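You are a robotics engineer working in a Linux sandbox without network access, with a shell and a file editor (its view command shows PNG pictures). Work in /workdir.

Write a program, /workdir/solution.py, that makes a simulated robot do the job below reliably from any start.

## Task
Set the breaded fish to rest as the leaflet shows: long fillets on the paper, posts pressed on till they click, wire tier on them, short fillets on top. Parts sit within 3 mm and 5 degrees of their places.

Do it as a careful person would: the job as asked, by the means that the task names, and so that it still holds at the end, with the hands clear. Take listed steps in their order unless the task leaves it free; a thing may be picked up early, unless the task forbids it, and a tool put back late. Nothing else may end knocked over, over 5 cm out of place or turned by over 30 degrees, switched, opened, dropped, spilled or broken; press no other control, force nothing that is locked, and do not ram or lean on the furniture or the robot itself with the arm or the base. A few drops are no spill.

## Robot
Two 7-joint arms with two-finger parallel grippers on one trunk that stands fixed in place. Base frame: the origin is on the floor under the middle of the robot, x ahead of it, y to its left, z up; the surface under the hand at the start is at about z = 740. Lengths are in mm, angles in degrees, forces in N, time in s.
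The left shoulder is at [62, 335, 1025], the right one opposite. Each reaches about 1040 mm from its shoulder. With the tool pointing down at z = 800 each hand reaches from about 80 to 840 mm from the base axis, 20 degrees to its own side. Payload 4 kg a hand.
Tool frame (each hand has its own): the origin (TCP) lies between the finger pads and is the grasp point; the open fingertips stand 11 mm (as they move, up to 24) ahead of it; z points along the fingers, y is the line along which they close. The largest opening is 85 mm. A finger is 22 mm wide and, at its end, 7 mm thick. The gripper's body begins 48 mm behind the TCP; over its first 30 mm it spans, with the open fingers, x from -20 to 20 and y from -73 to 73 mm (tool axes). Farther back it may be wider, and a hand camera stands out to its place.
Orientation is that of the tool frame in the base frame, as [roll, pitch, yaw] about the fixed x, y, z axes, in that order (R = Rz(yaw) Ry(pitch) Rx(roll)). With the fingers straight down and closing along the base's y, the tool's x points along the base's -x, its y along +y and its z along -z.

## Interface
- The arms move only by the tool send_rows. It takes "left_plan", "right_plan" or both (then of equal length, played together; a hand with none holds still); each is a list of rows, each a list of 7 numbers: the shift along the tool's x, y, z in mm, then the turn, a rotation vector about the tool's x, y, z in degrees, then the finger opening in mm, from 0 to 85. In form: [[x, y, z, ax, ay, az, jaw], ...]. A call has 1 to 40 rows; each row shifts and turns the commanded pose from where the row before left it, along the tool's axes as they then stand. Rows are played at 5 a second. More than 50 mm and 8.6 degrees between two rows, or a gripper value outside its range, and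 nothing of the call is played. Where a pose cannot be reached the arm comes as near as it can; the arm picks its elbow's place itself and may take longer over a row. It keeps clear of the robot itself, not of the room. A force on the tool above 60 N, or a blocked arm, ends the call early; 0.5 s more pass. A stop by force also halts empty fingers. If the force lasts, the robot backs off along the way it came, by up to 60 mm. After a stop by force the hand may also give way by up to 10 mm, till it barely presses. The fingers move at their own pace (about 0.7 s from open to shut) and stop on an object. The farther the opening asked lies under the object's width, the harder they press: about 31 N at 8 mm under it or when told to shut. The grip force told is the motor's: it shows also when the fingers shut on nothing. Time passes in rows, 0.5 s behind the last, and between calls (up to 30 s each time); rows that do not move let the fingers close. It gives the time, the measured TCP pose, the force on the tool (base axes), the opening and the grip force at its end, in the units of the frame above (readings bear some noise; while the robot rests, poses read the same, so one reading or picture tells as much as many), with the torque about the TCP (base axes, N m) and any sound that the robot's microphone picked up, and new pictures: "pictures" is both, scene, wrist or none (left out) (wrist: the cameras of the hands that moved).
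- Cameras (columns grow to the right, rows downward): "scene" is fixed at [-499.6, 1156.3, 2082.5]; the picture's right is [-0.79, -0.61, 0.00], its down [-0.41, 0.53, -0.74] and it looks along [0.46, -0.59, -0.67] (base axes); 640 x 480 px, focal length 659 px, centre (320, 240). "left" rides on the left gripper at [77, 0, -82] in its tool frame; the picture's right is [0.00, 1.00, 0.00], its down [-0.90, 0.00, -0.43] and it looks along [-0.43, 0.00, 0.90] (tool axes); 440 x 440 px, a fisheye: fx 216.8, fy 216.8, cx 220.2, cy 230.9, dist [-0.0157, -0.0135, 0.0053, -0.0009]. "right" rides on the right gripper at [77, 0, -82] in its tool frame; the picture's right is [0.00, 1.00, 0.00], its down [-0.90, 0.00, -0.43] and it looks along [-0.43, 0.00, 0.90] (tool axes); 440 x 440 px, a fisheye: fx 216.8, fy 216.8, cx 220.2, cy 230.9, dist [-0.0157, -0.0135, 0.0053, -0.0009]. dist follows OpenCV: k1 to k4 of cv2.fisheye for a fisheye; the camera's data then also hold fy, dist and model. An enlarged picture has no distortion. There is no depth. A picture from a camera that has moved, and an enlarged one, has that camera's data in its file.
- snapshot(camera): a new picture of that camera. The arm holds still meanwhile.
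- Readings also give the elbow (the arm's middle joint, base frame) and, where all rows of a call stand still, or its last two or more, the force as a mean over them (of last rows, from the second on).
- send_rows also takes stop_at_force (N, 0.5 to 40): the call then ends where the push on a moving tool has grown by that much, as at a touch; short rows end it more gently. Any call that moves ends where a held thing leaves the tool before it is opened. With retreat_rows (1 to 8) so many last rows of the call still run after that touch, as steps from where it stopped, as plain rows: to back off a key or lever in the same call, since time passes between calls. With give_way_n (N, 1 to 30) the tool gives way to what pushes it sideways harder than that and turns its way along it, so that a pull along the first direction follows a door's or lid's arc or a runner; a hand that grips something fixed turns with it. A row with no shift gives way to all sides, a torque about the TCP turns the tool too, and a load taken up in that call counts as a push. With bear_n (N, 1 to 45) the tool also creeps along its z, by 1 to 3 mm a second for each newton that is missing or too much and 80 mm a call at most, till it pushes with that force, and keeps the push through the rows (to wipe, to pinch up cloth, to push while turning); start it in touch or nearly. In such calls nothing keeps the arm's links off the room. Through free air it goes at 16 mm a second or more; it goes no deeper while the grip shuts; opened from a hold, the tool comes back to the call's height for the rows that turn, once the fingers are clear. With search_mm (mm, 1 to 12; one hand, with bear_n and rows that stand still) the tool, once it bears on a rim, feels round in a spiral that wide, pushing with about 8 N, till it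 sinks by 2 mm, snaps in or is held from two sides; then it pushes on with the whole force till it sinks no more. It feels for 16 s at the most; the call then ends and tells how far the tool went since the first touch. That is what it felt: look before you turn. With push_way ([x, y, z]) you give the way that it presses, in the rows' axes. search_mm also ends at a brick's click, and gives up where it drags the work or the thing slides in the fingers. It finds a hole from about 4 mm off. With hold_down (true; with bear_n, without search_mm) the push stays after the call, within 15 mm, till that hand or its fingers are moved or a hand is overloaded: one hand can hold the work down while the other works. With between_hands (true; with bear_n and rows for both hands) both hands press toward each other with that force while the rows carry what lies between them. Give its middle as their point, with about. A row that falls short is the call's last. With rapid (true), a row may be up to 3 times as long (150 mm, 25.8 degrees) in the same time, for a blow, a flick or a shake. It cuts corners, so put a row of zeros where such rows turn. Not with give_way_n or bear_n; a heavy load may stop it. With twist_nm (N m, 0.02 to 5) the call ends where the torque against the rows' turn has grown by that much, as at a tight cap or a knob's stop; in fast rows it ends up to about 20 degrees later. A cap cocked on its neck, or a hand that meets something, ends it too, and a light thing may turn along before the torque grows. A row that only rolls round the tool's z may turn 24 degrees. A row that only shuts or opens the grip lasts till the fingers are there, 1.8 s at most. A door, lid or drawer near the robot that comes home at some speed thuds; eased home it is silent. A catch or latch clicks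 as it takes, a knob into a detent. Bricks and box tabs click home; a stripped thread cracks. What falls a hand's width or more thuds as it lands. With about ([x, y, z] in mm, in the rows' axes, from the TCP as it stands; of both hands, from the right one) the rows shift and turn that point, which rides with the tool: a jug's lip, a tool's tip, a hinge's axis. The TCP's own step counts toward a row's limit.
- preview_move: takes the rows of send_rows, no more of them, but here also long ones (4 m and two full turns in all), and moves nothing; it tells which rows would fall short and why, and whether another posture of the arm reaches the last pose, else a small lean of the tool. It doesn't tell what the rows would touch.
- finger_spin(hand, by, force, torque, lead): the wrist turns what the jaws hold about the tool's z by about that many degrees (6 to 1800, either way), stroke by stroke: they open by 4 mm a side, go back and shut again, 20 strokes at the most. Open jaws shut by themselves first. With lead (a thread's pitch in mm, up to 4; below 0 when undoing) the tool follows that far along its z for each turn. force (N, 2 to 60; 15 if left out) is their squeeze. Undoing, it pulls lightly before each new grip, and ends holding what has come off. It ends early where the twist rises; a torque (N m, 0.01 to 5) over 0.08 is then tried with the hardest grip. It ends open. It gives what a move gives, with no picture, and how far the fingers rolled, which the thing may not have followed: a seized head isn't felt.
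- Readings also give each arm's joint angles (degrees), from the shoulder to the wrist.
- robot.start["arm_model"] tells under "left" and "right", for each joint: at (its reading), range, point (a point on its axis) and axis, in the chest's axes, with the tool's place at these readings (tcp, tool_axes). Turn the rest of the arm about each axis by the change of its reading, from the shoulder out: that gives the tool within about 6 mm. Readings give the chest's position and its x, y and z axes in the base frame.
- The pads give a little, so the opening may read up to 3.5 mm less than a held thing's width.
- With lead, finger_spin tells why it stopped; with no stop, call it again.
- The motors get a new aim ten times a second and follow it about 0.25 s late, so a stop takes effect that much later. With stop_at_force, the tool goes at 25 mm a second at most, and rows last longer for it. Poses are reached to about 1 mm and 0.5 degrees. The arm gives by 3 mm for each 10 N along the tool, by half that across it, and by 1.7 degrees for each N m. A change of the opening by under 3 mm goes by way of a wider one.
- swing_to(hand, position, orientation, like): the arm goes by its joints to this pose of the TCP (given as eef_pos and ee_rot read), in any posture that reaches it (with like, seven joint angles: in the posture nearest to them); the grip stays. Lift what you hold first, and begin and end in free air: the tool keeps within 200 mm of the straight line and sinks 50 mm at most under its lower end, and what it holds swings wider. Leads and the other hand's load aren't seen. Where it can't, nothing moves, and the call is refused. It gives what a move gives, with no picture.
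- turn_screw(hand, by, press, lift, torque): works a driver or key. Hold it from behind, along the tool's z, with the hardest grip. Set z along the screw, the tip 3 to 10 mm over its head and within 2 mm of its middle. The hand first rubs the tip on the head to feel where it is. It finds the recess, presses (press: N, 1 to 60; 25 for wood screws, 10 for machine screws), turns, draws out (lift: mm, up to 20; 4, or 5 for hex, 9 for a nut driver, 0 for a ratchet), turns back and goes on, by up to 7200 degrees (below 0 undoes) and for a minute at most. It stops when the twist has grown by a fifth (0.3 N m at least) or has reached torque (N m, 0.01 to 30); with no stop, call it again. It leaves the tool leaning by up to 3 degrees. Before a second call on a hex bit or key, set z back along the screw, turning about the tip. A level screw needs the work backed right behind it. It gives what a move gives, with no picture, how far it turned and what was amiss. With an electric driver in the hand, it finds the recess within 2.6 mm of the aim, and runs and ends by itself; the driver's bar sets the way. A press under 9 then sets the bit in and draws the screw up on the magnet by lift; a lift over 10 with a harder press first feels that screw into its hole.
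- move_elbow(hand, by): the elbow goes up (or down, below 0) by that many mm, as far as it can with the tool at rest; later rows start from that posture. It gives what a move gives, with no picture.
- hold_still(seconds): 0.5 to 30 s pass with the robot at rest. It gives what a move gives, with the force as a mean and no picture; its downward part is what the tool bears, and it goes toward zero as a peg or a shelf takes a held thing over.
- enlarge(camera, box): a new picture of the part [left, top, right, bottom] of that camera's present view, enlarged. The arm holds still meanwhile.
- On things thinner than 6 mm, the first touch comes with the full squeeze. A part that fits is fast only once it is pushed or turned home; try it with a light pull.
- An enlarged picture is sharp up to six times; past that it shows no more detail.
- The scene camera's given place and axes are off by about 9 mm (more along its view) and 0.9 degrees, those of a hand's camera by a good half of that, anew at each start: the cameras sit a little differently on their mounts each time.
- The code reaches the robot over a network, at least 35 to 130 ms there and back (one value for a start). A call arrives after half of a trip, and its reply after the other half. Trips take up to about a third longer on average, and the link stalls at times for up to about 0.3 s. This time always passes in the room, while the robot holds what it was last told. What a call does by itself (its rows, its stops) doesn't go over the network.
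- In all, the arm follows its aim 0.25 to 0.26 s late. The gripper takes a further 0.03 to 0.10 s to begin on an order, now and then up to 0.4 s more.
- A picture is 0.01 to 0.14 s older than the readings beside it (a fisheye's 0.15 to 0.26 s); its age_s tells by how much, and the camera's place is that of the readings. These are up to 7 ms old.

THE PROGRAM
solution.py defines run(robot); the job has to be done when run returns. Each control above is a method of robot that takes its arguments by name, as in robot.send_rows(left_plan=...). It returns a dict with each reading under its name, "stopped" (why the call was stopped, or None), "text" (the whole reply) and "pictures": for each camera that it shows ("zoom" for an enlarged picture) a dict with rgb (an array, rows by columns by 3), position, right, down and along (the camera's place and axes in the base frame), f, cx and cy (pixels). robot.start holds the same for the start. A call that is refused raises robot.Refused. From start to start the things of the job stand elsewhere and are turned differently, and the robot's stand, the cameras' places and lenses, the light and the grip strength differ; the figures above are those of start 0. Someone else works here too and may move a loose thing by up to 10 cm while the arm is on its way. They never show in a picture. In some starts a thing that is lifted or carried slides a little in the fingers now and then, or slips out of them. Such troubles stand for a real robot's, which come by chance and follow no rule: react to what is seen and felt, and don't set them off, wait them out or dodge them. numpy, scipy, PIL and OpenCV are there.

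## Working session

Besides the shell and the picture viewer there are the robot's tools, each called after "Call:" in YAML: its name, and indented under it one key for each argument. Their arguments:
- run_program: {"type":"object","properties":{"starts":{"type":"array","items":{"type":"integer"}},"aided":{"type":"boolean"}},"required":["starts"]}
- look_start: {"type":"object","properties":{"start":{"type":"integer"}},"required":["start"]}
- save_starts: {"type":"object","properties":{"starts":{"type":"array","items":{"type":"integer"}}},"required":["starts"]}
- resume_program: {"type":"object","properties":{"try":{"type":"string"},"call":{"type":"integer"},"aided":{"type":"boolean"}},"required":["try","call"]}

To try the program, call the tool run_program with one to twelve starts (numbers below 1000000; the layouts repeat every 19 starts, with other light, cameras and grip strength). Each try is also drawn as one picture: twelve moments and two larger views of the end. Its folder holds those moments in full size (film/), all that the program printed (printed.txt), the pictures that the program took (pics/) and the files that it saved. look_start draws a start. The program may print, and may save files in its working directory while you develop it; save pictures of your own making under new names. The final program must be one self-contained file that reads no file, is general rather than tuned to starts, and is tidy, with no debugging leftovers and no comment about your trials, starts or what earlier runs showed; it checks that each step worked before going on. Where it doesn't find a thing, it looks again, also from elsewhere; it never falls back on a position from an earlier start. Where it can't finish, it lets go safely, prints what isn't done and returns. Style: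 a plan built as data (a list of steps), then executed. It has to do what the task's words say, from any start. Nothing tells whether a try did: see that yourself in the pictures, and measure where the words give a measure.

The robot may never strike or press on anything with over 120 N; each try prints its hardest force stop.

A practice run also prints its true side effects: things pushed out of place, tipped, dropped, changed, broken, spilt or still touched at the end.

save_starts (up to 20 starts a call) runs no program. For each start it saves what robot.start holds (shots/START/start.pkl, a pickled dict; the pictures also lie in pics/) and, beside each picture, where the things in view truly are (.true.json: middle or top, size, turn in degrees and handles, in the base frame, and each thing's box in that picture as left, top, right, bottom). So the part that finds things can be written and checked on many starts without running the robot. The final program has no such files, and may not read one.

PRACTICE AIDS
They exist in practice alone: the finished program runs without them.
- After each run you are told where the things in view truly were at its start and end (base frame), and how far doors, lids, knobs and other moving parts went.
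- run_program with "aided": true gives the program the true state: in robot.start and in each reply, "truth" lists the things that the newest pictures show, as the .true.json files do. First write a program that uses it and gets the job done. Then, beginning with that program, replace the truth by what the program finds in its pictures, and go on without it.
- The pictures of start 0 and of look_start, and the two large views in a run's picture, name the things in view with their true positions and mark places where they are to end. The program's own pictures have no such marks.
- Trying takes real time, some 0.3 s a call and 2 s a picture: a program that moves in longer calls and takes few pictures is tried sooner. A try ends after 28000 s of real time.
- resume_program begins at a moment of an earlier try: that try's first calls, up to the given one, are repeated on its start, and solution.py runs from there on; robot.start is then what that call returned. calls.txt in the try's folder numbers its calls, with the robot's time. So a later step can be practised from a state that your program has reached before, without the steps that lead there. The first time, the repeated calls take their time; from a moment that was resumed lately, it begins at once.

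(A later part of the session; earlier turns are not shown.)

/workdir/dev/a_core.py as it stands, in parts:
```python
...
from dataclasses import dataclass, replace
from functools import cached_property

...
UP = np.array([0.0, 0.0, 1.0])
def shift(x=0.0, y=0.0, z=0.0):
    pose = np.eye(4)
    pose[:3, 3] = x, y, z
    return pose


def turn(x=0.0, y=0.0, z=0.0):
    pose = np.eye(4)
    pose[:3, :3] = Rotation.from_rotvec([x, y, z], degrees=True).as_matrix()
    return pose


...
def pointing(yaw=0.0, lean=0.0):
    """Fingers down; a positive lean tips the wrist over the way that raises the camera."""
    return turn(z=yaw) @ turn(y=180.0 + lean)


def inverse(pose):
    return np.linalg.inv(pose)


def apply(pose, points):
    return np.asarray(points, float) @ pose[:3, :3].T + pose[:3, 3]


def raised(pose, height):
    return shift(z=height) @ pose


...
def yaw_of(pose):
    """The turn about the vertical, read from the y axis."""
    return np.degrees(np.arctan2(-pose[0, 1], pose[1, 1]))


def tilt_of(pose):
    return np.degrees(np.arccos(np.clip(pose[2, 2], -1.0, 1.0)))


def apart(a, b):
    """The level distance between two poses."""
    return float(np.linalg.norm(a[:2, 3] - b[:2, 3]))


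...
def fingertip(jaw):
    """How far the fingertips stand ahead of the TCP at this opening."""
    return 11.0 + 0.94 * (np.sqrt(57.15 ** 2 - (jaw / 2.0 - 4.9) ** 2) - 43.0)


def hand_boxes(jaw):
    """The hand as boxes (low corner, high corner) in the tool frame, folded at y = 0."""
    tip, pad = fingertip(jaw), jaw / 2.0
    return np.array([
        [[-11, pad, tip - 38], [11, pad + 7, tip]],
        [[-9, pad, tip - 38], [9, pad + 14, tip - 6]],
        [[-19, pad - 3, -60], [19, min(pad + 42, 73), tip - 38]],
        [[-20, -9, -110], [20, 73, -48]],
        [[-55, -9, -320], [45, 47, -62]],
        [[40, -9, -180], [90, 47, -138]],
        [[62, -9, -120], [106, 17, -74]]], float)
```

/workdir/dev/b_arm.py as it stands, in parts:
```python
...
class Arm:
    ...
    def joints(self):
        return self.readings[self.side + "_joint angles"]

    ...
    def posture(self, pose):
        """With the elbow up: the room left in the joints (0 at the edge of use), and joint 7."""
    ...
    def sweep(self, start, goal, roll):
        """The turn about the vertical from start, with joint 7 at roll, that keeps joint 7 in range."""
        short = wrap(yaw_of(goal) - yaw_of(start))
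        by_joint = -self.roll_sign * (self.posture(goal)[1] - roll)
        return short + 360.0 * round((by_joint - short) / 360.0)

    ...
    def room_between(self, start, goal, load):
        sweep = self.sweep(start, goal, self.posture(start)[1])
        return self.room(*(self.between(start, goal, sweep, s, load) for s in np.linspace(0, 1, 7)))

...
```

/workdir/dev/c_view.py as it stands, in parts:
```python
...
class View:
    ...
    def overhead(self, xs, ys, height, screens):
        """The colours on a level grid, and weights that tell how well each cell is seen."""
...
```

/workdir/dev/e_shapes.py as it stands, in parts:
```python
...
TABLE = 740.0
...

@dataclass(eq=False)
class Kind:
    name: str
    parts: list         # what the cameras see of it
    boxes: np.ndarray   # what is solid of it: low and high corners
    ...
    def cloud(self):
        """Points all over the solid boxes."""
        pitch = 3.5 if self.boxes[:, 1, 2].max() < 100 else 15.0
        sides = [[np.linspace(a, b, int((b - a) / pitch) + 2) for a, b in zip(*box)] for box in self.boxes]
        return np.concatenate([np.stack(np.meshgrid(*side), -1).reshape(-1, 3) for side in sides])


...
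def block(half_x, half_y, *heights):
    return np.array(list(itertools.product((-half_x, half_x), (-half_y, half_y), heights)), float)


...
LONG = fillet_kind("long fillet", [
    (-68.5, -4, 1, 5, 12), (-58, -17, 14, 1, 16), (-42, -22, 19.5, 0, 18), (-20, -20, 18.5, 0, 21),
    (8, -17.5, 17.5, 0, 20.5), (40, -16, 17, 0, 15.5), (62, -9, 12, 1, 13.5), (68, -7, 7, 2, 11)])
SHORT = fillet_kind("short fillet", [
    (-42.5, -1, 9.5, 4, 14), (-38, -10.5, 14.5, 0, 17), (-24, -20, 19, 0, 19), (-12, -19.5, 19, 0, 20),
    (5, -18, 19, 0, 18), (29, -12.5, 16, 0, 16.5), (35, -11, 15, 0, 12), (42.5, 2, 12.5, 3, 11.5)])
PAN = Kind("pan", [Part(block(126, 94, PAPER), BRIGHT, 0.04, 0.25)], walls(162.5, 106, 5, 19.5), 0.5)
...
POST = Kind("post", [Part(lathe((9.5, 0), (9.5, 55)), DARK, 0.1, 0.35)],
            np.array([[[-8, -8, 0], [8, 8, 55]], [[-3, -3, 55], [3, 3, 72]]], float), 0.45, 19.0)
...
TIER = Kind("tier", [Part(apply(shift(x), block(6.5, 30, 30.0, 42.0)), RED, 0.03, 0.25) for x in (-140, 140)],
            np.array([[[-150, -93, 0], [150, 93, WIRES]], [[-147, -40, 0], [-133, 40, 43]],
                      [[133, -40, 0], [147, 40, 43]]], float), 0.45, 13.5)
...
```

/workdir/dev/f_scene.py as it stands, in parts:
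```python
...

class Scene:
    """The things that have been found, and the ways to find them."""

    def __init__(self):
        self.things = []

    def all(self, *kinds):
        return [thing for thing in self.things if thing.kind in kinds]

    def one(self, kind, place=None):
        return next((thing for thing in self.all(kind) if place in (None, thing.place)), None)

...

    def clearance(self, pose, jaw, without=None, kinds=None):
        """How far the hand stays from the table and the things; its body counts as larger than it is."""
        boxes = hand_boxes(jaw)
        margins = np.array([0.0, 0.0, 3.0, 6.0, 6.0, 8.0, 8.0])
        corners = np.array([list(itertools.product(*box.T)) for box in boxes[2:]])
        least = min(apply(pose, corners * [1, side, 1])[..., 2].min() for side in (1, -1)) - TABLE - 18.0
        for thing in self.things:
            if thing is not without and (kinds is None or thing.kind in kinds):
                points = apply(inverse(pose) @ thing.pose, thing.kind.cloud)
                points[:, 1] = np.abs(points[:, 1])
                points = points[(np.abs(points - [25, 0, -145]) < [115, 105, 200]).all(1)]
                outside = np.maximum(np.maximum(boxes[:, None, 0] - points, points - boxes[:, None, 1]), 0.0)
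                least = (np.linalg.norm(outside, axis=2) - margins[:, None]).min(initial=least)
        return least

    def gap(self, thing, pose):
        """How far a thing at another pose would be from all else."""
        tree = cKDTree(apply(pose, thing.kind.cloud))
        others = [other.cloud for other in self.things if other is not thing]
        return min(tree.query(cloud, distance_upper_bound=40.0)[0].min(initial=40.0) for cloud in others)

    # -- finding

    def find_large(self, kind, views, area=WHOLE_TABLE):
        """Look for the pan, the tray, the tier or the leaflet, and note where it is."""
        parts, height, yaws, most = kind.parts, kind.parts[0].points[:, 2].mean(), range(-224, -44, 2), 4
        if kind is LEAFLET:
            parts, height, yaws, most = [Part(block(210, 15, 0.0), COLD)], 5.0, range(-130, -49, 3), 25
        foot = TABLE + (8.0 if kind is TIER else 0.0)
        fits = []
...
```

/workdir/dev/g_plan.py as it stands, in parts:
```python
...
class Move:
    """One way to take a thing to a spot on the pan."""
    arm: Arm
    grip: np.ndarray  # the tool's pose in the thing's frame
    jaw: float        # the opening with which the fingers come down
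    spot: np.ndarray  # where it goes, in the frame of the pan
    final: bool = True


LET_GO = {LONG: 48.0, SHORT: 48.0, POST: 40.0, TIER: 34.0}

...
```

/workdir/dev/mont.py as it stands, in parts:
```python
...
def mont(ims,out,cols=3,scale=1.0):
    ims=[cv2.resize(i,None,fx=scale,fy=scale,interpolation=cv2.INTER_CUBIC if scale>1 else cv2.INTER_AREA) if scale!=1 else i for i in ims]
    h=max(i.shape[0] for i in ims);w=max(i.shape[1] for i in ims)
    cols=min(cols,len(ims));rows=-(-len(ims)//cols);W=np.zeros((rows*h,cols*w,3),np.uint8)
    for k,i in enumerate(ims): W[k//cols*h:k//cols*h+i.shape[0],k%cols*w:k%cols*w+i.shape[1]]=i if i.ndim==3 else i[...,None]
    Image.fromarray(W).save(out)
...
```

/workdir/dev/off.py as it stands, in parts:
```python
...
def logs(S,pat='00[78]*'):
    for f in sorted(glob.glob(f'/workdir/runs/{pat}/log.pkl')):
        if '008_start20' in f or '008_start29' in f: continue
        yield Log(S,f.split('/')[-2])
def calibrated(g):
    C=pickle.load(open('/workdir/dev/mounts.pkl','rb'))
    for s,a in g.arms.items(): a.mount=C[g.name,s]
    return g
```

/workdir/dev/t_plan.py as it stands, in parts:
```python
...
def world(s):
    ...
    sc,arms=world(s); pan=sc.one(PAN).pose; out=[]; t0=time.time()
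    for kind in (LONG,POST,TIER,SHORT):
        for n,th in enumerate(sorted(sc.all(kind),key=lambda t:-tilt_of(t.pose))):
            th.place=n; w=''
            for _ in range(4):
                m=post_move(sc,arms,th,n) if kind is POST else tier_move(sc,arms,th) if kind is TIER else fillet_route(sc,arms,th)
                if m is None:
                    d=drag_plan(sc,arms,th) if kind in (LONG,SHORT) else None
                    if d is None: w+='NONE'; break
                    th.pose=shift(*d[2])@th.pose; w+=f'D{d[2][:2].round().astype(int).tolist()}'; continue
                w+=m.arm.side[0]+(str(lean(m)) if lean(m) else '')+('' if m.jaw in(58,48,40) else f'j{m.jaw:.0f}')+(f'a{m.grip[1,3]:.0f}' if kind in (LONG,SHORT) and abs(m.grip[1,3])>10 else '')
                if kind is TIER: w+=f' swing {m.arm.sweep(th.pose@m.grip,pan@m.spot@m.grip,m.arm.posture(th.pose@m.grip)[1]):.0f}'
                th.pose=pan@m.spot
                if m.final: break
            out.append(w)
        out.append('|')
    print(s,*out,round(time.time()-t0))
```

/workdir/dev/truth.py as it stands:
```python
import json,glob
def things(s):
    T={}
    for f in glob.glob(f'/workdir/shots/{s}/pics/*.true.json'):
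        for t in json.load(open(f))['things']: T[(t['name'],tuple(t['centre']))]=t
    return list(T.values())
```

View /workdir/my/a.png

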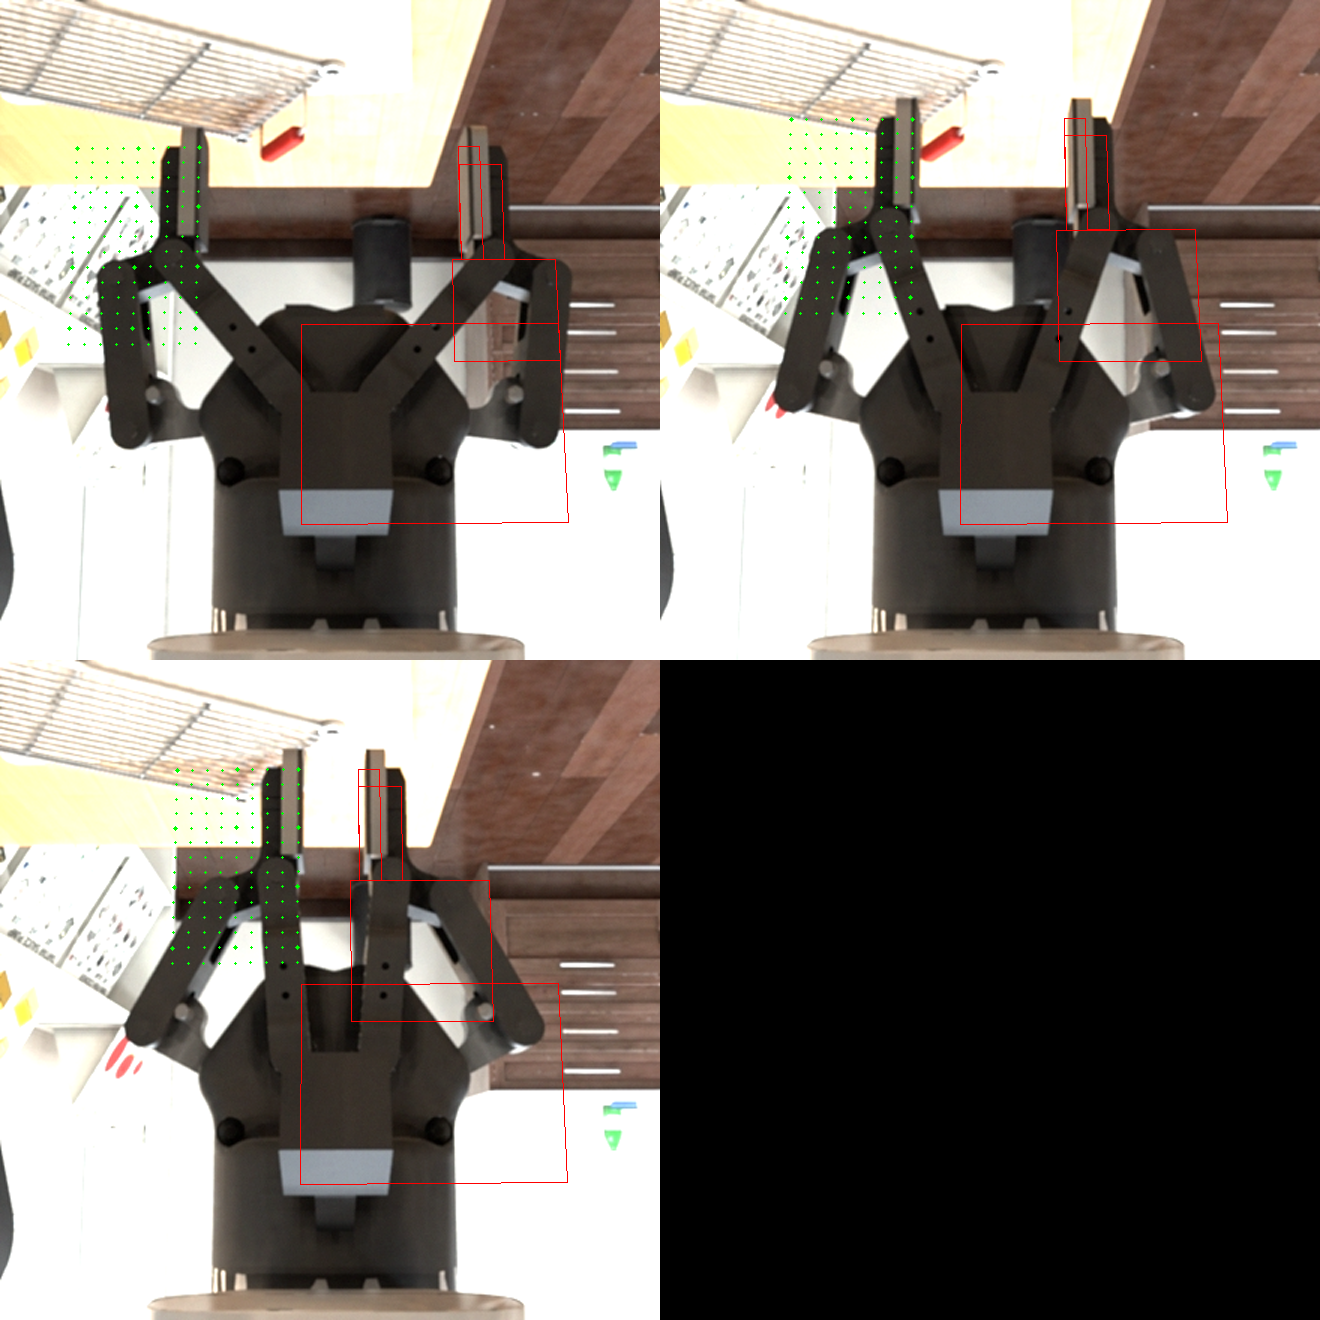

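```bash
cd /workdir/dev; python3 - <<'E'
import re
def sub(f,a,b):
    s=open(f).read(); assert s.count(a)==1,(f,a,s.count(a)); open(f,'w').write(s.replace(a,b))
def cut(f,a,b,new):
    s=open(f).read(); i=s.index(a); j=s.index(b,i) if b else len(s); open(f,'w').write(s[:i]+new+s[j:])
sub('a_core.py','from functools import cached_property','from functools import cache, cached_property')
cut('a_core.py','def hand_boxes',None,'''def hand_boxes(jaw):
    """The hand as boxes (low corner, high corner) in the tool frame, folded at y = 0."""
    tip, pad = fingertip(jaw), jaw / 2.0
    return np.array([
        [[-11, pad, tip - 43], [11, pad + 7, tip]],
        [[-9, pad, tip - 43], [9, pad + 14, tip - 6]],
        [[-19, pad - 3, -60], [19, min(pad + 42, 73), tip - 43]],
        [[-20, -9, -110], [20, 73, -48]],
        [[-55, -9, -320], [45, 47, -62]],
        [[40, -9, -180], [90, 47, -138]],
        [[62, -9, -120], [106, 17, -74]]], float)


def skin(box, pitch):
    """Points all over the faces of a box."""
    sides = [np.linspace(a, b, int((b - a) / pitch) + 2) for a, b in box.T]
    points = np.stack(np.meshgrid(*sides), -1).reshape(-1, 3)
    return points[((points == box[0]) | (points == box[1])).any(1)]


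@cache
def hand_cloud(jaw):
    """Points all over the hand, whose body counts as larger than it is."""
    margins, pitches = (0, 0, 2, 6, 6, 8, 8), (3, 3, 5, 7, 12, 12, 8)
    half = np.concatenate([skin(box + [[-margin], [margin]], pitch)
                           for box, margin, pitch in zip(hand_boxes(jaw), margins, pitches)])
    return np.concatenate([half, half * [1, -1, 1]])


''')
cut('e_shapes.py','        pitch = 3.5 if','\n\n@dataclass(eq=False)\nclass Thing','        return np.concatenate([skin(box, 3.0 if np.abs(self.boxes).max() < 100 else 8.0) for box in self.boxes])\n')
cut('f_scene.py','    def clearance','    # -- finding','''    def relief(self, without=None, spare=1.0):
        return Relief([thing for thing in self.things if thing is not without], spare)

''')
sub('f_scene.py','class Scene:','''class Relief:
    """How high the things stand, mm by mm, each taken as wider than it is by a spare margin."""

    LOW, SIZE = np.array([100.0, -800.0]), np.array([1000, 1700])

    def __init__(self, things, spare):
        self.heights = np.full(self.SIZE[::-1], TABLE, np.float32)
        slabs = [apply(thing.pose, skin(box + np.outer([-spare, spare], [1, 1, 0]), np.inf))
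                 for thing in things for box in thing.kind.boxes]
        for slab in sorted(slabs, key=lambda corners: corners[:, 2].max()):
            ring = cv2.convexHull(np.rint(16 * (slab[:, :2] - self.LOW)).astype(np.int32))
            cv2.fillConvexPoly(self.heights, ring, float(slab[:, 2].max()), shift=4)

    def hits(self, points):
        """How many of the points lie in or under something."""
        columns, rows = np.clip(np.rint(points[:, :2] - self.LOW).astype(int), 0, self.SIZE - 1).T
        return np.count_nonzero(points[:, 2] < self.heights[rows, columns])

    def admits(self, tool, jaw):
        """Whether the hand can come straight down to this pose."""
        cloud = hand_cloud(round(jaw))
        points = apply(tool, cloud)
        return not self.hits(points) and points[cloud[:, 2] < -40.0, 2].min() > TABLE + 14.0


class Scene:''')
cut('g_plan.py','LET_GO =',None,'''LET_GO = {LONG: 46.0, SHORT: 46.0, POST: 40.0, TIER: 34.0}
TURNS = [turn(z=yaw) for yaw in range(0, 360, 15)]


@cache
def fillet_grips(kind):
    """The grips across a fillet: cost, the tool's pose and the opening, the best first."""
    options = []
    for yaw, lean, along, jaw in itertools.product((90, -90), (0, 14, -14, 26, -26), (0, 1, -1, 2, -2), (58, 52, 47)):
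        tool, tip = pointing(yaw, lean), fingertip(kind.width)
        height = 2.3 - apply(tool, block(11, 0, tip))[:, 2].min()
        middle = along * kind.boxes[-1, 1, 1] / 6.0 - 2.0
        grip = shift(0.0, middle - (tip - 7.0) * tool[1, 2], height) @ tool
        options.append((abs(lean) / 6 + 1.2 * along ** 2 + (58 - jaw) / 5, grip, float(jaw)))
    return sorted(options, key=lambda option: option[0])


class Planner:
    """Works out how one thing can be moved among the others as they stand."""

    def __init__(self, scene, arms, thing):
        self.scene, self.arms, self.thing = scene, arms, thing
        self.pan, self.ceiling = scene.one(PAN).pose, scene.ceiling
        self.tight, self.wide = scene.relief(thing, 0.8), scene.relief(thing, 4.0)

    def hover(self, pose, grip):
        """The tool's pose when the thing has been lifted over everything."""
        return raised(pose @ grip, max(self.ceiling - pose[2, 3], 55.0))

    def usable(self, arm, pose, grip, jaw, relief=None):
        """Whether the hand can come straight down to this grip on the thing at this pose."""
        tool = pose @ grip
        return (relief or self.tight).admits(tool, jaw) and arm.room(tool, self.hover(pose, grip)) > 0.0

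    def crowding(self, pose):
        return self.wide.hits(apply(raised(pose, 1.0), self.thing.kind.cloud))

    def best(self, place):
        """The next move of the thing toward a place, or None."""
        goal = self.scene.spot(self.thing.kind, place)
        return {POST: self.post_move, TIER: self.tier_move}.get(self.thing.kind, self.fillet_route)(goal)

    def fillet_move(self, pose, spot):
        target, let_go = self.pan @ spot, LET_GO[self.thing.kind]
        for cost, grip, jaw in fillet_grips(self.thing.kind):
            if self.tight.admits(pose @ grip, jaw) and self.tight.admits(target @ grip, let_go):
                arms = [arm for arm in self.arms
                        if self.usable(arm, pose, grip, jaw) and self.usable(arm, target, grip, let_go)]
                if arms:
                    return Move(arms[0], grip, jaw, spot, cost + (not self.wide.admits(pose @ grip, jaw)))
        return None

    def fillet_route(self, goal):
        """Straight to the goal, or else to a free place from which the fillet can be passed on."""
        move = self.fillet_move(self.thing.pose, goal)
        for number, yaw in itertools.product((3, 2, 1, 0), (0.0, 180.0)):
            stop = self.scene.spot(self.thing.kind, number) @ turn(z=yaw)
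            if not move and not self.crowding(self.pan @ stop) and self.fillet_move(self.pan @ stop, goal):
                move = self.fillet_move(self.thing.pose, stop)
                move = move and replace(move, cost=move.cost + 20.0, final=False)
        return move

    def drag(self):
        """How to slide a hemmed-in fillet to where the fingers fit round it, or None."""
        pose, grips = self.thing.pose, [grip for _, grip, _ in fillet_grips(self.thing.kind)[:2]]
        now, on_table = self.crowding(pose), pose[2, 3] < TABLE + 3.0
        for distance in (25.0, 45.0, 70.0, 100.0, 140.0):
            options = []
            for rotation in TURNS:
                step = distance * (turn(z=yaw_of(pose)) @ rotation)[:3, 1]
                end = shift(*step) @ pose
                if any(self.wide.admits(end @ grip, 60.0) for grip in grips) and not (on_table and step[0] < -8.0):
                    way = [self.crowding(shift(*(share * step)) @ pose) for share in np.arange(1, 9) / 8]
                    options += [(sum(way), end)] * (max(way) <= 1.2 * now)
            options.sort(key=lambda option: option[0])
            for (_, end), arm, yaw in itertools.product(options, self.arms, (90.0, -90.0)):
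                grip = shift(0.0, -4.0, 20.0 + fingertip(0.0)) @ pointing(yaw)
                if self.usable(arm, pose, grip, 0.0) and self.usable(arm, end, grip, 0.0):
                    return Move(arm, grip, 0.0, inverse(self.pan) @ end, 40.0 + distance, False)
        return None

    def post_move(self, stud):
        """A post may be turned about its own axis; a fallen one is gripped askew and so stood up."""
        pose = self.thing.pose
        if tilt_of(pose) < 20.0:
            turns, leans = TURNS, (0.0, 12.0, 22.0, -12.0, 32.0)
        else:
            skyward = np.degrees(np.arctan2(pose[2, 1], pose[2, 0]))
            turns, leans = (turn(z=skyward), turn(z=skyward + 180.0)), (35.0, 45.0, -25.0, 55.0, -35.0, 65.0)
        for lean, (jaw, relief), arm in itertools.product(leans, ((48.0, self.wide), (34.0, self.tight)), self.arms):
            tool = pointing(0.0, lean)
            hold = shift(*(37.0 * UP - 11.0 * tool[:3, 2])) @ tool
            grips = [rotation @ hold for rotation in turns]
            grips = [grip for grip in grips if (pose @ grip)[2, 2] < -0.3 and self.usable(arm, pose, grip, jaw, relief)]
            ends = [stud @ rotation @ hold for rotation in TURNS * bool(grips)
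                    if self.usable(arm, self.pan @ stud @ rotation, hold, LET_GO[POST], self.wide)]
            if ends:
                first = np.array([arm.posture(pose @ grip) for grip in grips])[:, None]
                last = np.array([arm.posture(self.pan @ end) for end in ends])[None]
                effort = (np.abs(first[..., 1] - arm.joints[6]) + np.abs(last[..., 1] - first[..., 1])) / 20.0
                effort -= np.minimum(first[..., 0], 15.0) + np.minimum(last[..., 0], 15.0)
                grip, end = np.unravel_index(effort.argmin(), effort.shape)
                cost = abs(lean) / 6 + apart(pose, self.pan @ stud) / 100 - tilt_of(pose)
                return Move(arm, grips[grip], jaw, ends[end] @ inverse(grips[grip]), cost)
        return None

    def tier_move(self, seat):
        """The tier is held by either handle and may go on either way round."""
        pose, options = self.thing.pose, []
        for arm, x, yaw, lean, way in itertools.product(self.arms, (-140, 140), (90, -90), (0, 15, -15, 28, -28), (0, 180)):
            tool, spot = pointing(yaw, lean), seat @ turn(z=way)
            grip = shift(*(np.array([x, 0.0, 36.0]) - 11.0 * tool[:3, 2])) @ tool
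            if all(self.usable(arm, at, grip, 40.0, self.wide) for at in (pose, self.pan @ spot)):
                start, end = (raised(self.hover(at, grip), 25.0) for at in (pose, self.pan @ spot))
                swing = abs(arm.sweep(start, end, arm.posture(start)[1]))
                room = arm.room_between(start, end, inverse(grip))
                far_side = max(-arm.outward * (end[1, 3] - self.pan[1, 3]), 0.0)
                options.append(Move(arm, grip, 40.0, spot, swing / 20 + abs(lean) / 3 - min(room, 10.0) + far_side / 10))
        return min(options, key=lambda move: move.cost, default=None)


''')
sub('g_plan.py','    final: bool = True','    cost: float\n    final: bool = True')
cut('t_plan.py',"    for kind in (LONG,POST",None,'''    for kind in (LONG,POST,TIER,SHORT):
        for n in range(len(sc.all(kind))):
            w=''
            for _ in range(4):
                c=[t for t in sc.all(kind) if t.place==n] or [t for t in sc.all(kind) if t.place is None]
                ms=[(m,t) for t in c for m in [Planner(sc,arms,t).best(n)] if m]
                if not ms and kind in (LONG,SHORT): ms=[(m,t) for t in c for m in [Planner(sc,arms,t).drag()] if m]
                if not ms: w+='NONE'; c[0].place=n; break
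                m,th=min(ms,key=lambda o:o[0].cost); th.place=n
                if m.jaw==0: w+=f'D{((pan@m.spot)[:2,3]-th.pose[:2,3]).round().astype(int).tolist()}'; th.pose=pan@m.spot; continue
                w+=m.arm.side[0]+(str(lean(m)) if lean(m) else '')+('' if m.jaw in(58,48,40) else f'j{m.jaw:.0f}')+(f'a{m.grip[1,3]:.0f}' if kind in (LONG,SHORT) and abs(m.grip[1,3])>8 else '')
                if kind is TIER: w+=f' swing {m.arm.sweep(th.pose@m.grip,pan@m.spot@m.grip,m.arm.posture(th.pose@m.grip)[1]):.0f}'
                th.pose=pan@m.spot
                if m.final: break
            out.append(w)
        out.append('|')
    print(s,*out,round(time.time()-t0))
''')
E
export OMP_NUM_THREADS=1 OPENBLAS_NUM_THREADS=1; timeout 550 python3 -u t_plan.py
```

```text
Traceback (most recent call last):
  File "/workdir/dev/t_plan.py", line 27, in <module>
    if not ms and kind in (LONG,SHORT): ms=[(m,t) for t in c for m in [Planner(sc,arms,t).drag()] if m]
                                                                       ~~~~~~~~~~~~~~~~~~~~~~~^^
  File "/tmp/sol_built.py", line 924, in drag
    options += [(sum(way), end)] * (max(way) <= 1.2 * now)
               ~~~~~~~~~~~~~~~~~~^~~~~~~~~~~~~~~~~~~~~~~~~
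TypeError: can't multiply sequence by non-int of type 'numpy.bool'
```

```bash
cd /workdir/dev; python3 - <<'E'
s=open('g_plan.py').read()
s=s.replace('''                    options += [(sum(way), end)] * (max(way) <= 1.2 * now)
''','''                    if max(way) <= 1.2 * now:
                        options.append((sum(way), end))
''')
open('g_plan.py','w').write(s)
open('ed.py','w').write('''def sub(f,a,b):
    s=open(f).read(); assert s.count(a)==1,(f,a,s.count(a)); open(f,'w').write(s.replace(a,b))
def cut(f,a,b,new):
    s=open(f).read(); i=s.index(a); j=s.index(b,i) if b else len(s); open(f,'w').write(s[:i]+new+s[j:])
''')
E
export OMP_NUM_THREADS=1 OPENBLAS_NUM_THREADS=1; timeout 550 python3 -u t_plan.py
```

```text
0 r r r D[1, -25]r | l r r r | l swing 11 | r r D[2, 25]r D[13, 21]r | 8
1 l26 r14 r14 rj47a-13 | l l r12 l22 | l swing -106 | l l r14 r | 6
2 r r D[-6, -24]r D[-22, 12]r | l r l r | l swing 41 | l r r NONE | 9
3 r r r r | l l r r | l swing -82 | l r rj52 D[-14, -21]l | 6
4 r14a-17 r14 r rj47 | l l l12 l12 | l swing -8 | l l r r | 4
5 r r r r | l r l l | l swing -85 | r l r D[11, 22]r | 4
6 r14 r r ra9 | l l l l | l swing 20 | l r l r | 3
7 r14 r r rj47a21 | l r l12 l | l swing 18 | l r r r | 3
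8 l14 l14a24 r14 r14j47 | l l r12 l | l swing -90 | l l l r14j52 | 6
9 r14 r14 r rj47 | l l r l | l swing 88 | l lj52 r r | 3
10 r14 r r r | l r r22 l | l swing -85 | r14 r rj47 r14a9 | 3
11 r r r D[21, 13]r | l r r l12j34 | l swing 87 | r r r r | 4
12 r r rj52 ra-25 | l l r l | l swing -62 | r l D[-4, -25]r D[3, 25]r | 5
13 r r r r | l l l l | l swing 34 | r r r r | 2
14 l14 ra9 r D[-9, -23]r | r22 l l l | l swing 6 | l14 r14 r D[-1, -25]r | 6
15 la-13 r14 ra-13 rj47 | l l l l | l swing -61 | l r14 r14j47a8 D[23, -11]r | 5
16 r r r r | l l l l | l swing 13 | r r r D[-8, -24]r | 4
17 r r r ra-13 | l r r12 NONE | l swing -62 | l r r D[16, 19]r | 5
18 la-13 r r r | l l r r | l swing 48 | l r r r | 3
```

View /workdir/my/scenes0.png

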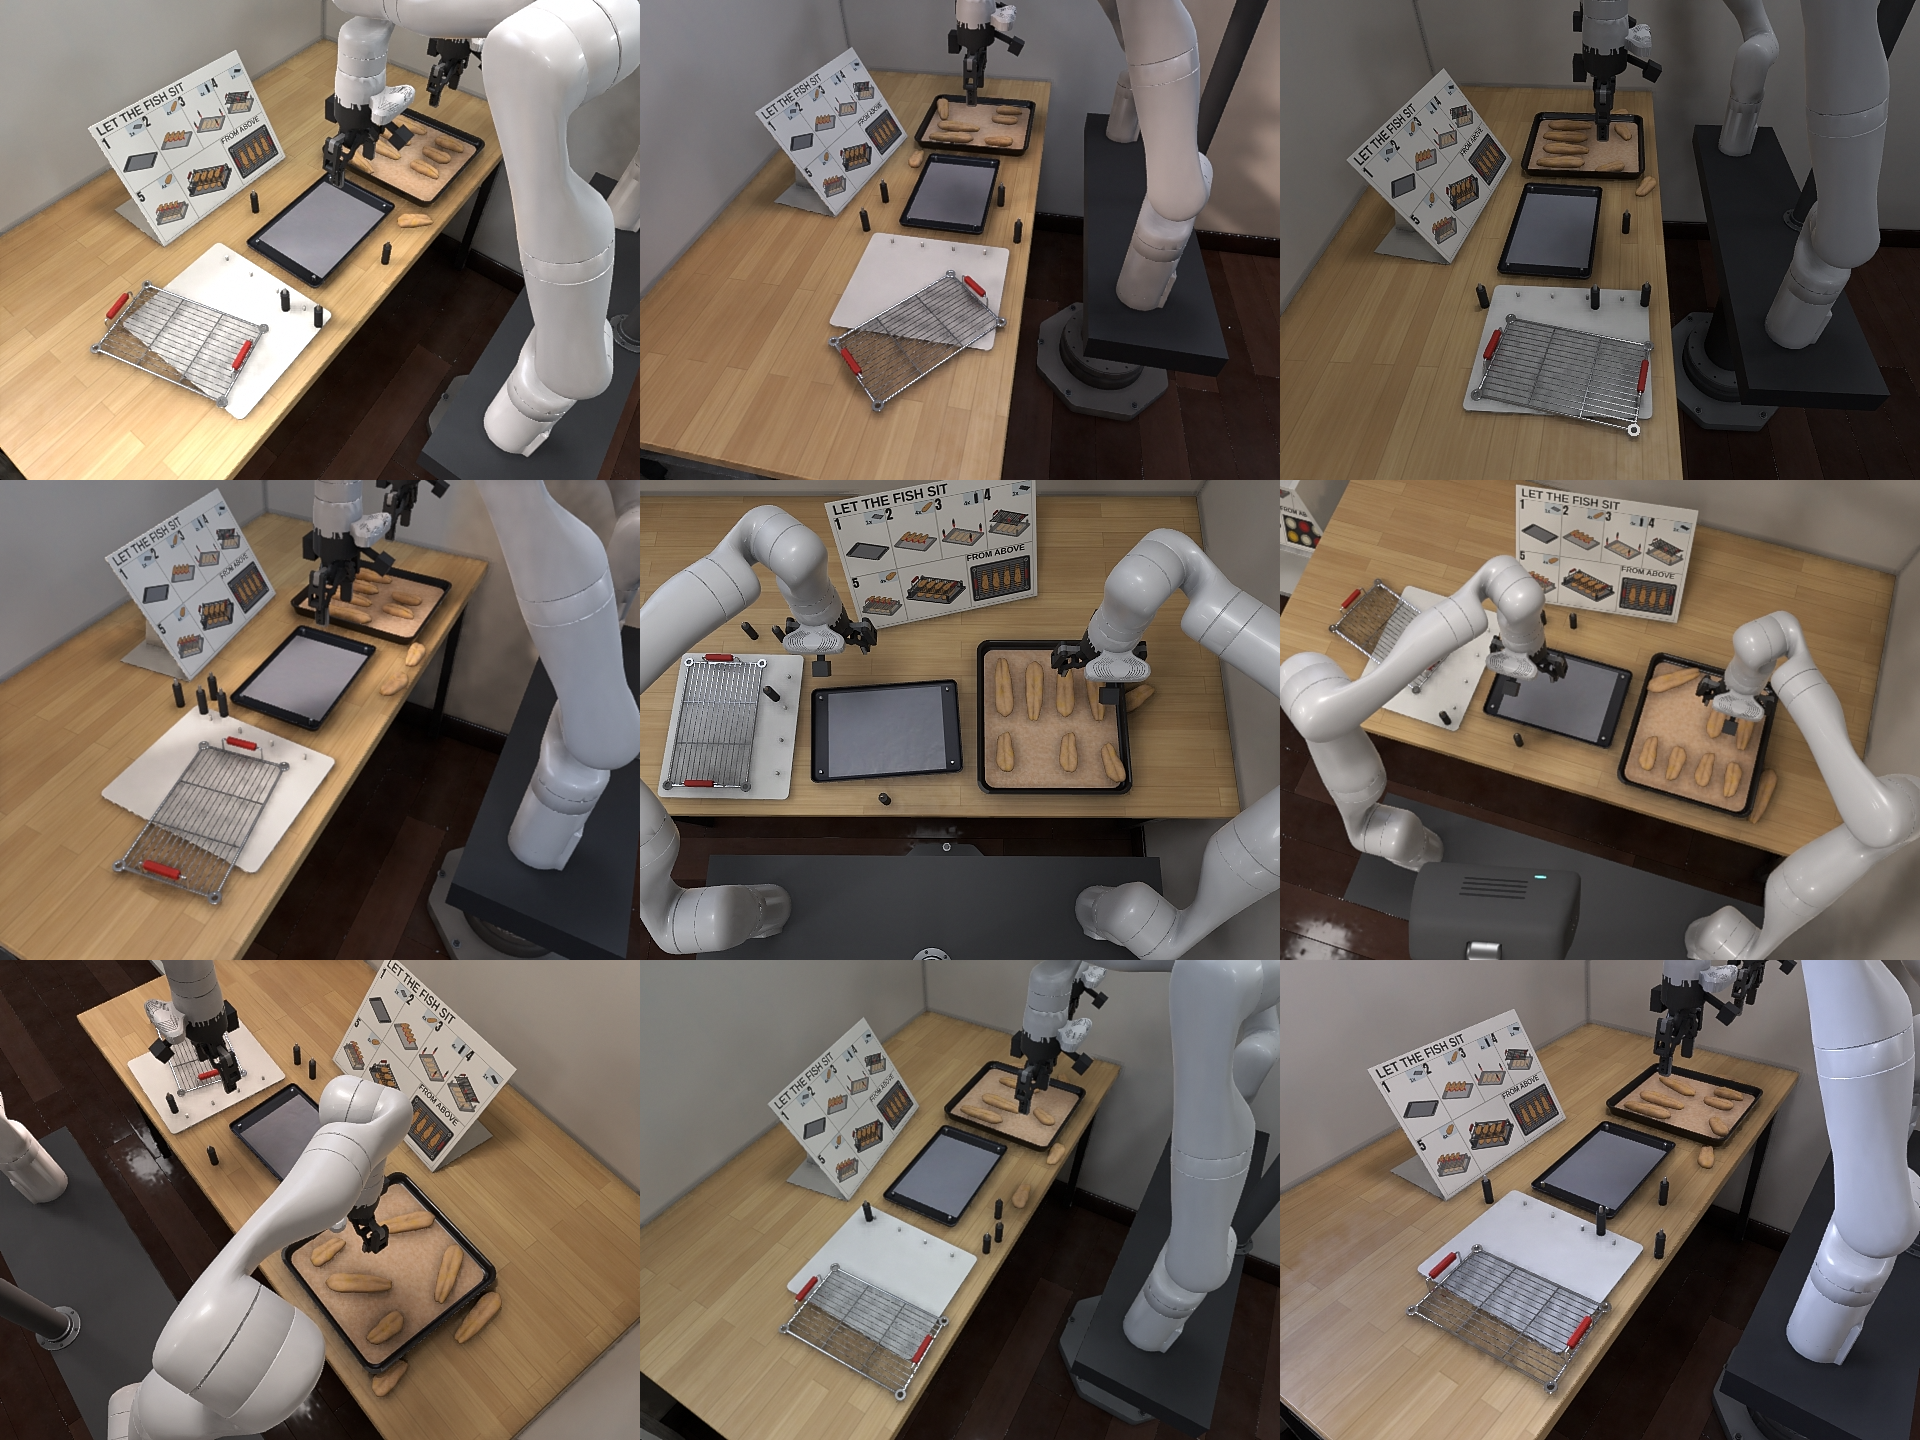

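```bash
cd /workdir/dev; cat > t_rel.py <<'E'
from t_plan import *
ims=[]
for s in (0,2,3,5,11,12,14,15,16,17,8,1):
    sc,arms=world(s); h=sc.relief(None,0).heights
    im=np.clip((h-740)*6,0,255).astype('u1')[200:1150,100:800][::-1].T[::-1].copy()
    im=cv2.cvtColor(im,cv2.COLOR_GRAY2RGB); cv2.putText(im,str(s),(10,40),0,1.3,(255,255,0),2); ims.append(im)
mont(ims,'/workdir/my/a.png',3,0.62)
E
python3 t_rel.py
```

```text
(no output)
```

View /workdir/my/a.png

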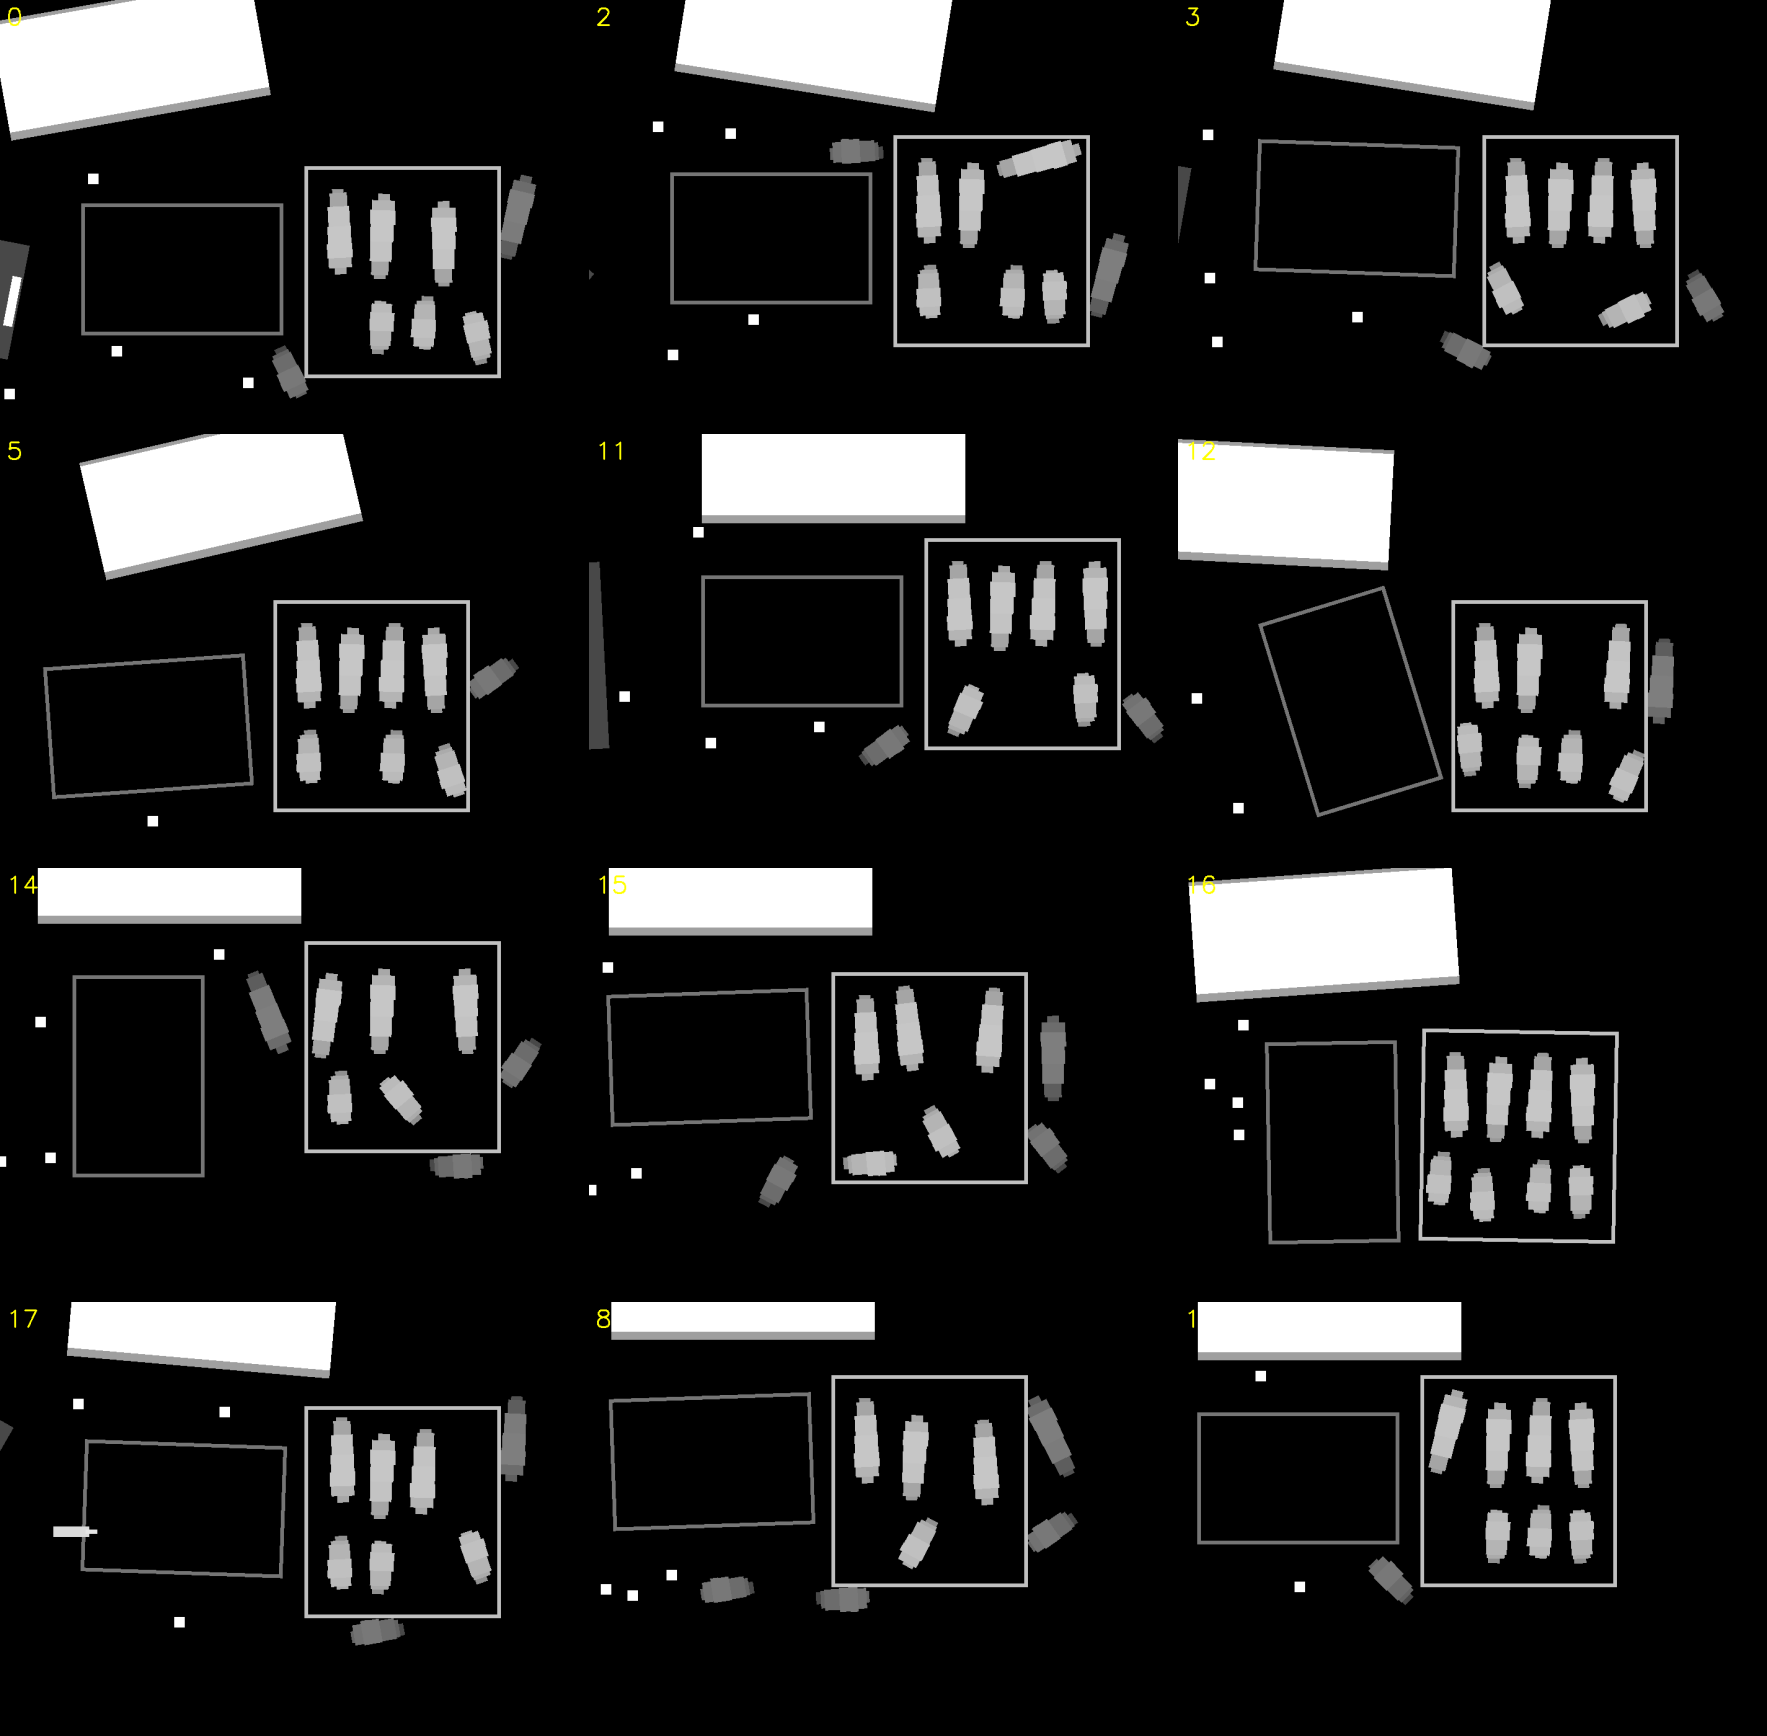

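```bash
cd /workdir/dev; cat > t_w.py <<'E'
from t_plan import *
ims=[]
for g in logs(S,'008*'):
    calibrated(g)
    vs=[v for v in g.views if v.arm.side=='right' and not v.zoom and v.tool[1,3]<-400]
    xs,ys=np.arange(200,900,2.),np.arange(-800,-400,2.)
    a=[v.overhead(xs,ys,740,()) for v in vs]; w=np.array([x[1] for x in a])+1e-9
    im=np.exp((np.array([x[0] for x in a])*w[...,None]).sum(0)/w.sum(0)[...,None])-12
    im=np.clip(im*1.3,0,255).astype('u1'); 
    for y in (-700,-650,-600): im[(y+800)//2,::4]=(255,0,0)
    ims.append(im)
mont(ims,'/workdir/my/a.png',4)
print([t for t in things(17) if 'post' in t['name'] or 'pan' in t['name']])
E
python3 t_w.py; cat t_ly.py
```

```text
[{'name': 'lined resting pan', 'centre': [566.0, 53.0, 750.0], 'size': [325.0, 212.0, 20.0], 'yaw': -92.0, 'tilt': 0, 'foot_top_z': [740.0, 759.0], 'box': [109, 183, 275, 281]}, {'name': 'rack post', 'centre': [383.0, 60.0, 776.0], 'size': [19.0, 19.0, 72.0], 'yaw': -120.0, 'tilt': 0, 'foot_top_z': [740.0, 812.0], 'box': [178, 137, 194, 150]}, {'name': 'rack post', 'centre': [735.0, 223.0, 776.0], 'size': [19.0, 19.0, 72.0], 'yaw': 13.0, 'tilt': 0, 'foot_top_z': [740.0, 812.0], 'box': [259, 292, 272, 317]}, {'name': 'rack post', 'centre': [722.0, -13.0, 776.0], 'size': [19.0, 19.0, 72.0], 'yaw': -47.0, 'tilt': 0, 'foot_top_z': [740.0, 812.0], 'box': [158, 288, 173, 313]}, {'name': 'rack post', 'centre': [529.0, 227.0, 762.0], 'size': [19.0, 19.0, 72.0], 'yaw': -20.0, 'tilt': 68, 'foot_top_z': [736.0, 788.0], 'box': [262, 214, 296, 230]}]
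from t_det6 import *
def near2(V,pose,n=4):
    V=[v for v in V if v.sees(apply(pose,block(10,10,0,55))).mean()>.7]; V.sort(key=lambda v:apart(v.camera,pose)); return V[:n]
LY=turn(y=90)@shift(z=-27.5)
def within(t,P,hx,hy): return (abs(apply(inverse(t.pose),P)[...,:2])<[hx,hy]).all(-1)
for g in logs(S):
    calibrated(g); V=g.tagged('survey'); t0=time.time(); C=[]
    tray,q1=one(TRAY,V,760); pan,q2=one(PAN,V,746)
    known=lambda P:(within(tray,P,166,178)&~within(tray,P,141,154))|(within(pan,P,167,111)&~within(pan,P,122,90))
    out=[]
    for x,y in dark_spots(V,LO,HI,known)[:8]:
        P=flat(x,y,743,0); P,q=fit(POST.parts,P,near2(V,P),free=(0,1,2),reach=8,screens=[tray])
        def e(P):
            return min(np.hypot(*(apply(P,[0,0,36])[:2]-t['centre'][:2])) for t in g.true('post'))
        s=f'{100*q:.0f}'+('' if e(P)<3 else f'X({x:.0f},{y:.0f})')
        if q<.45:
            R=[fit(POST.parts+[PIN],P0,near2(V,P0),free=(0,1,2,3,4),reach=12,screens=[tray]) for P0 in (flat(x,y,753,yaw)@turn(y=-8)@LY for yaw in range(0,360,30))]
            R.sort(key=lambda r:-r[1]); P,q=R[0]; s+=f'[ly {100*q:.0f} e{e(P):.0f} t{tilt_of(P):.0f} rev {100*max([r[1] for r in R if r[0][:3,2]@P[:3,2]<0]):.0f}]'
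        out.append(s)
    print(g.name[4:],*out,round(time.time()-t0))
```

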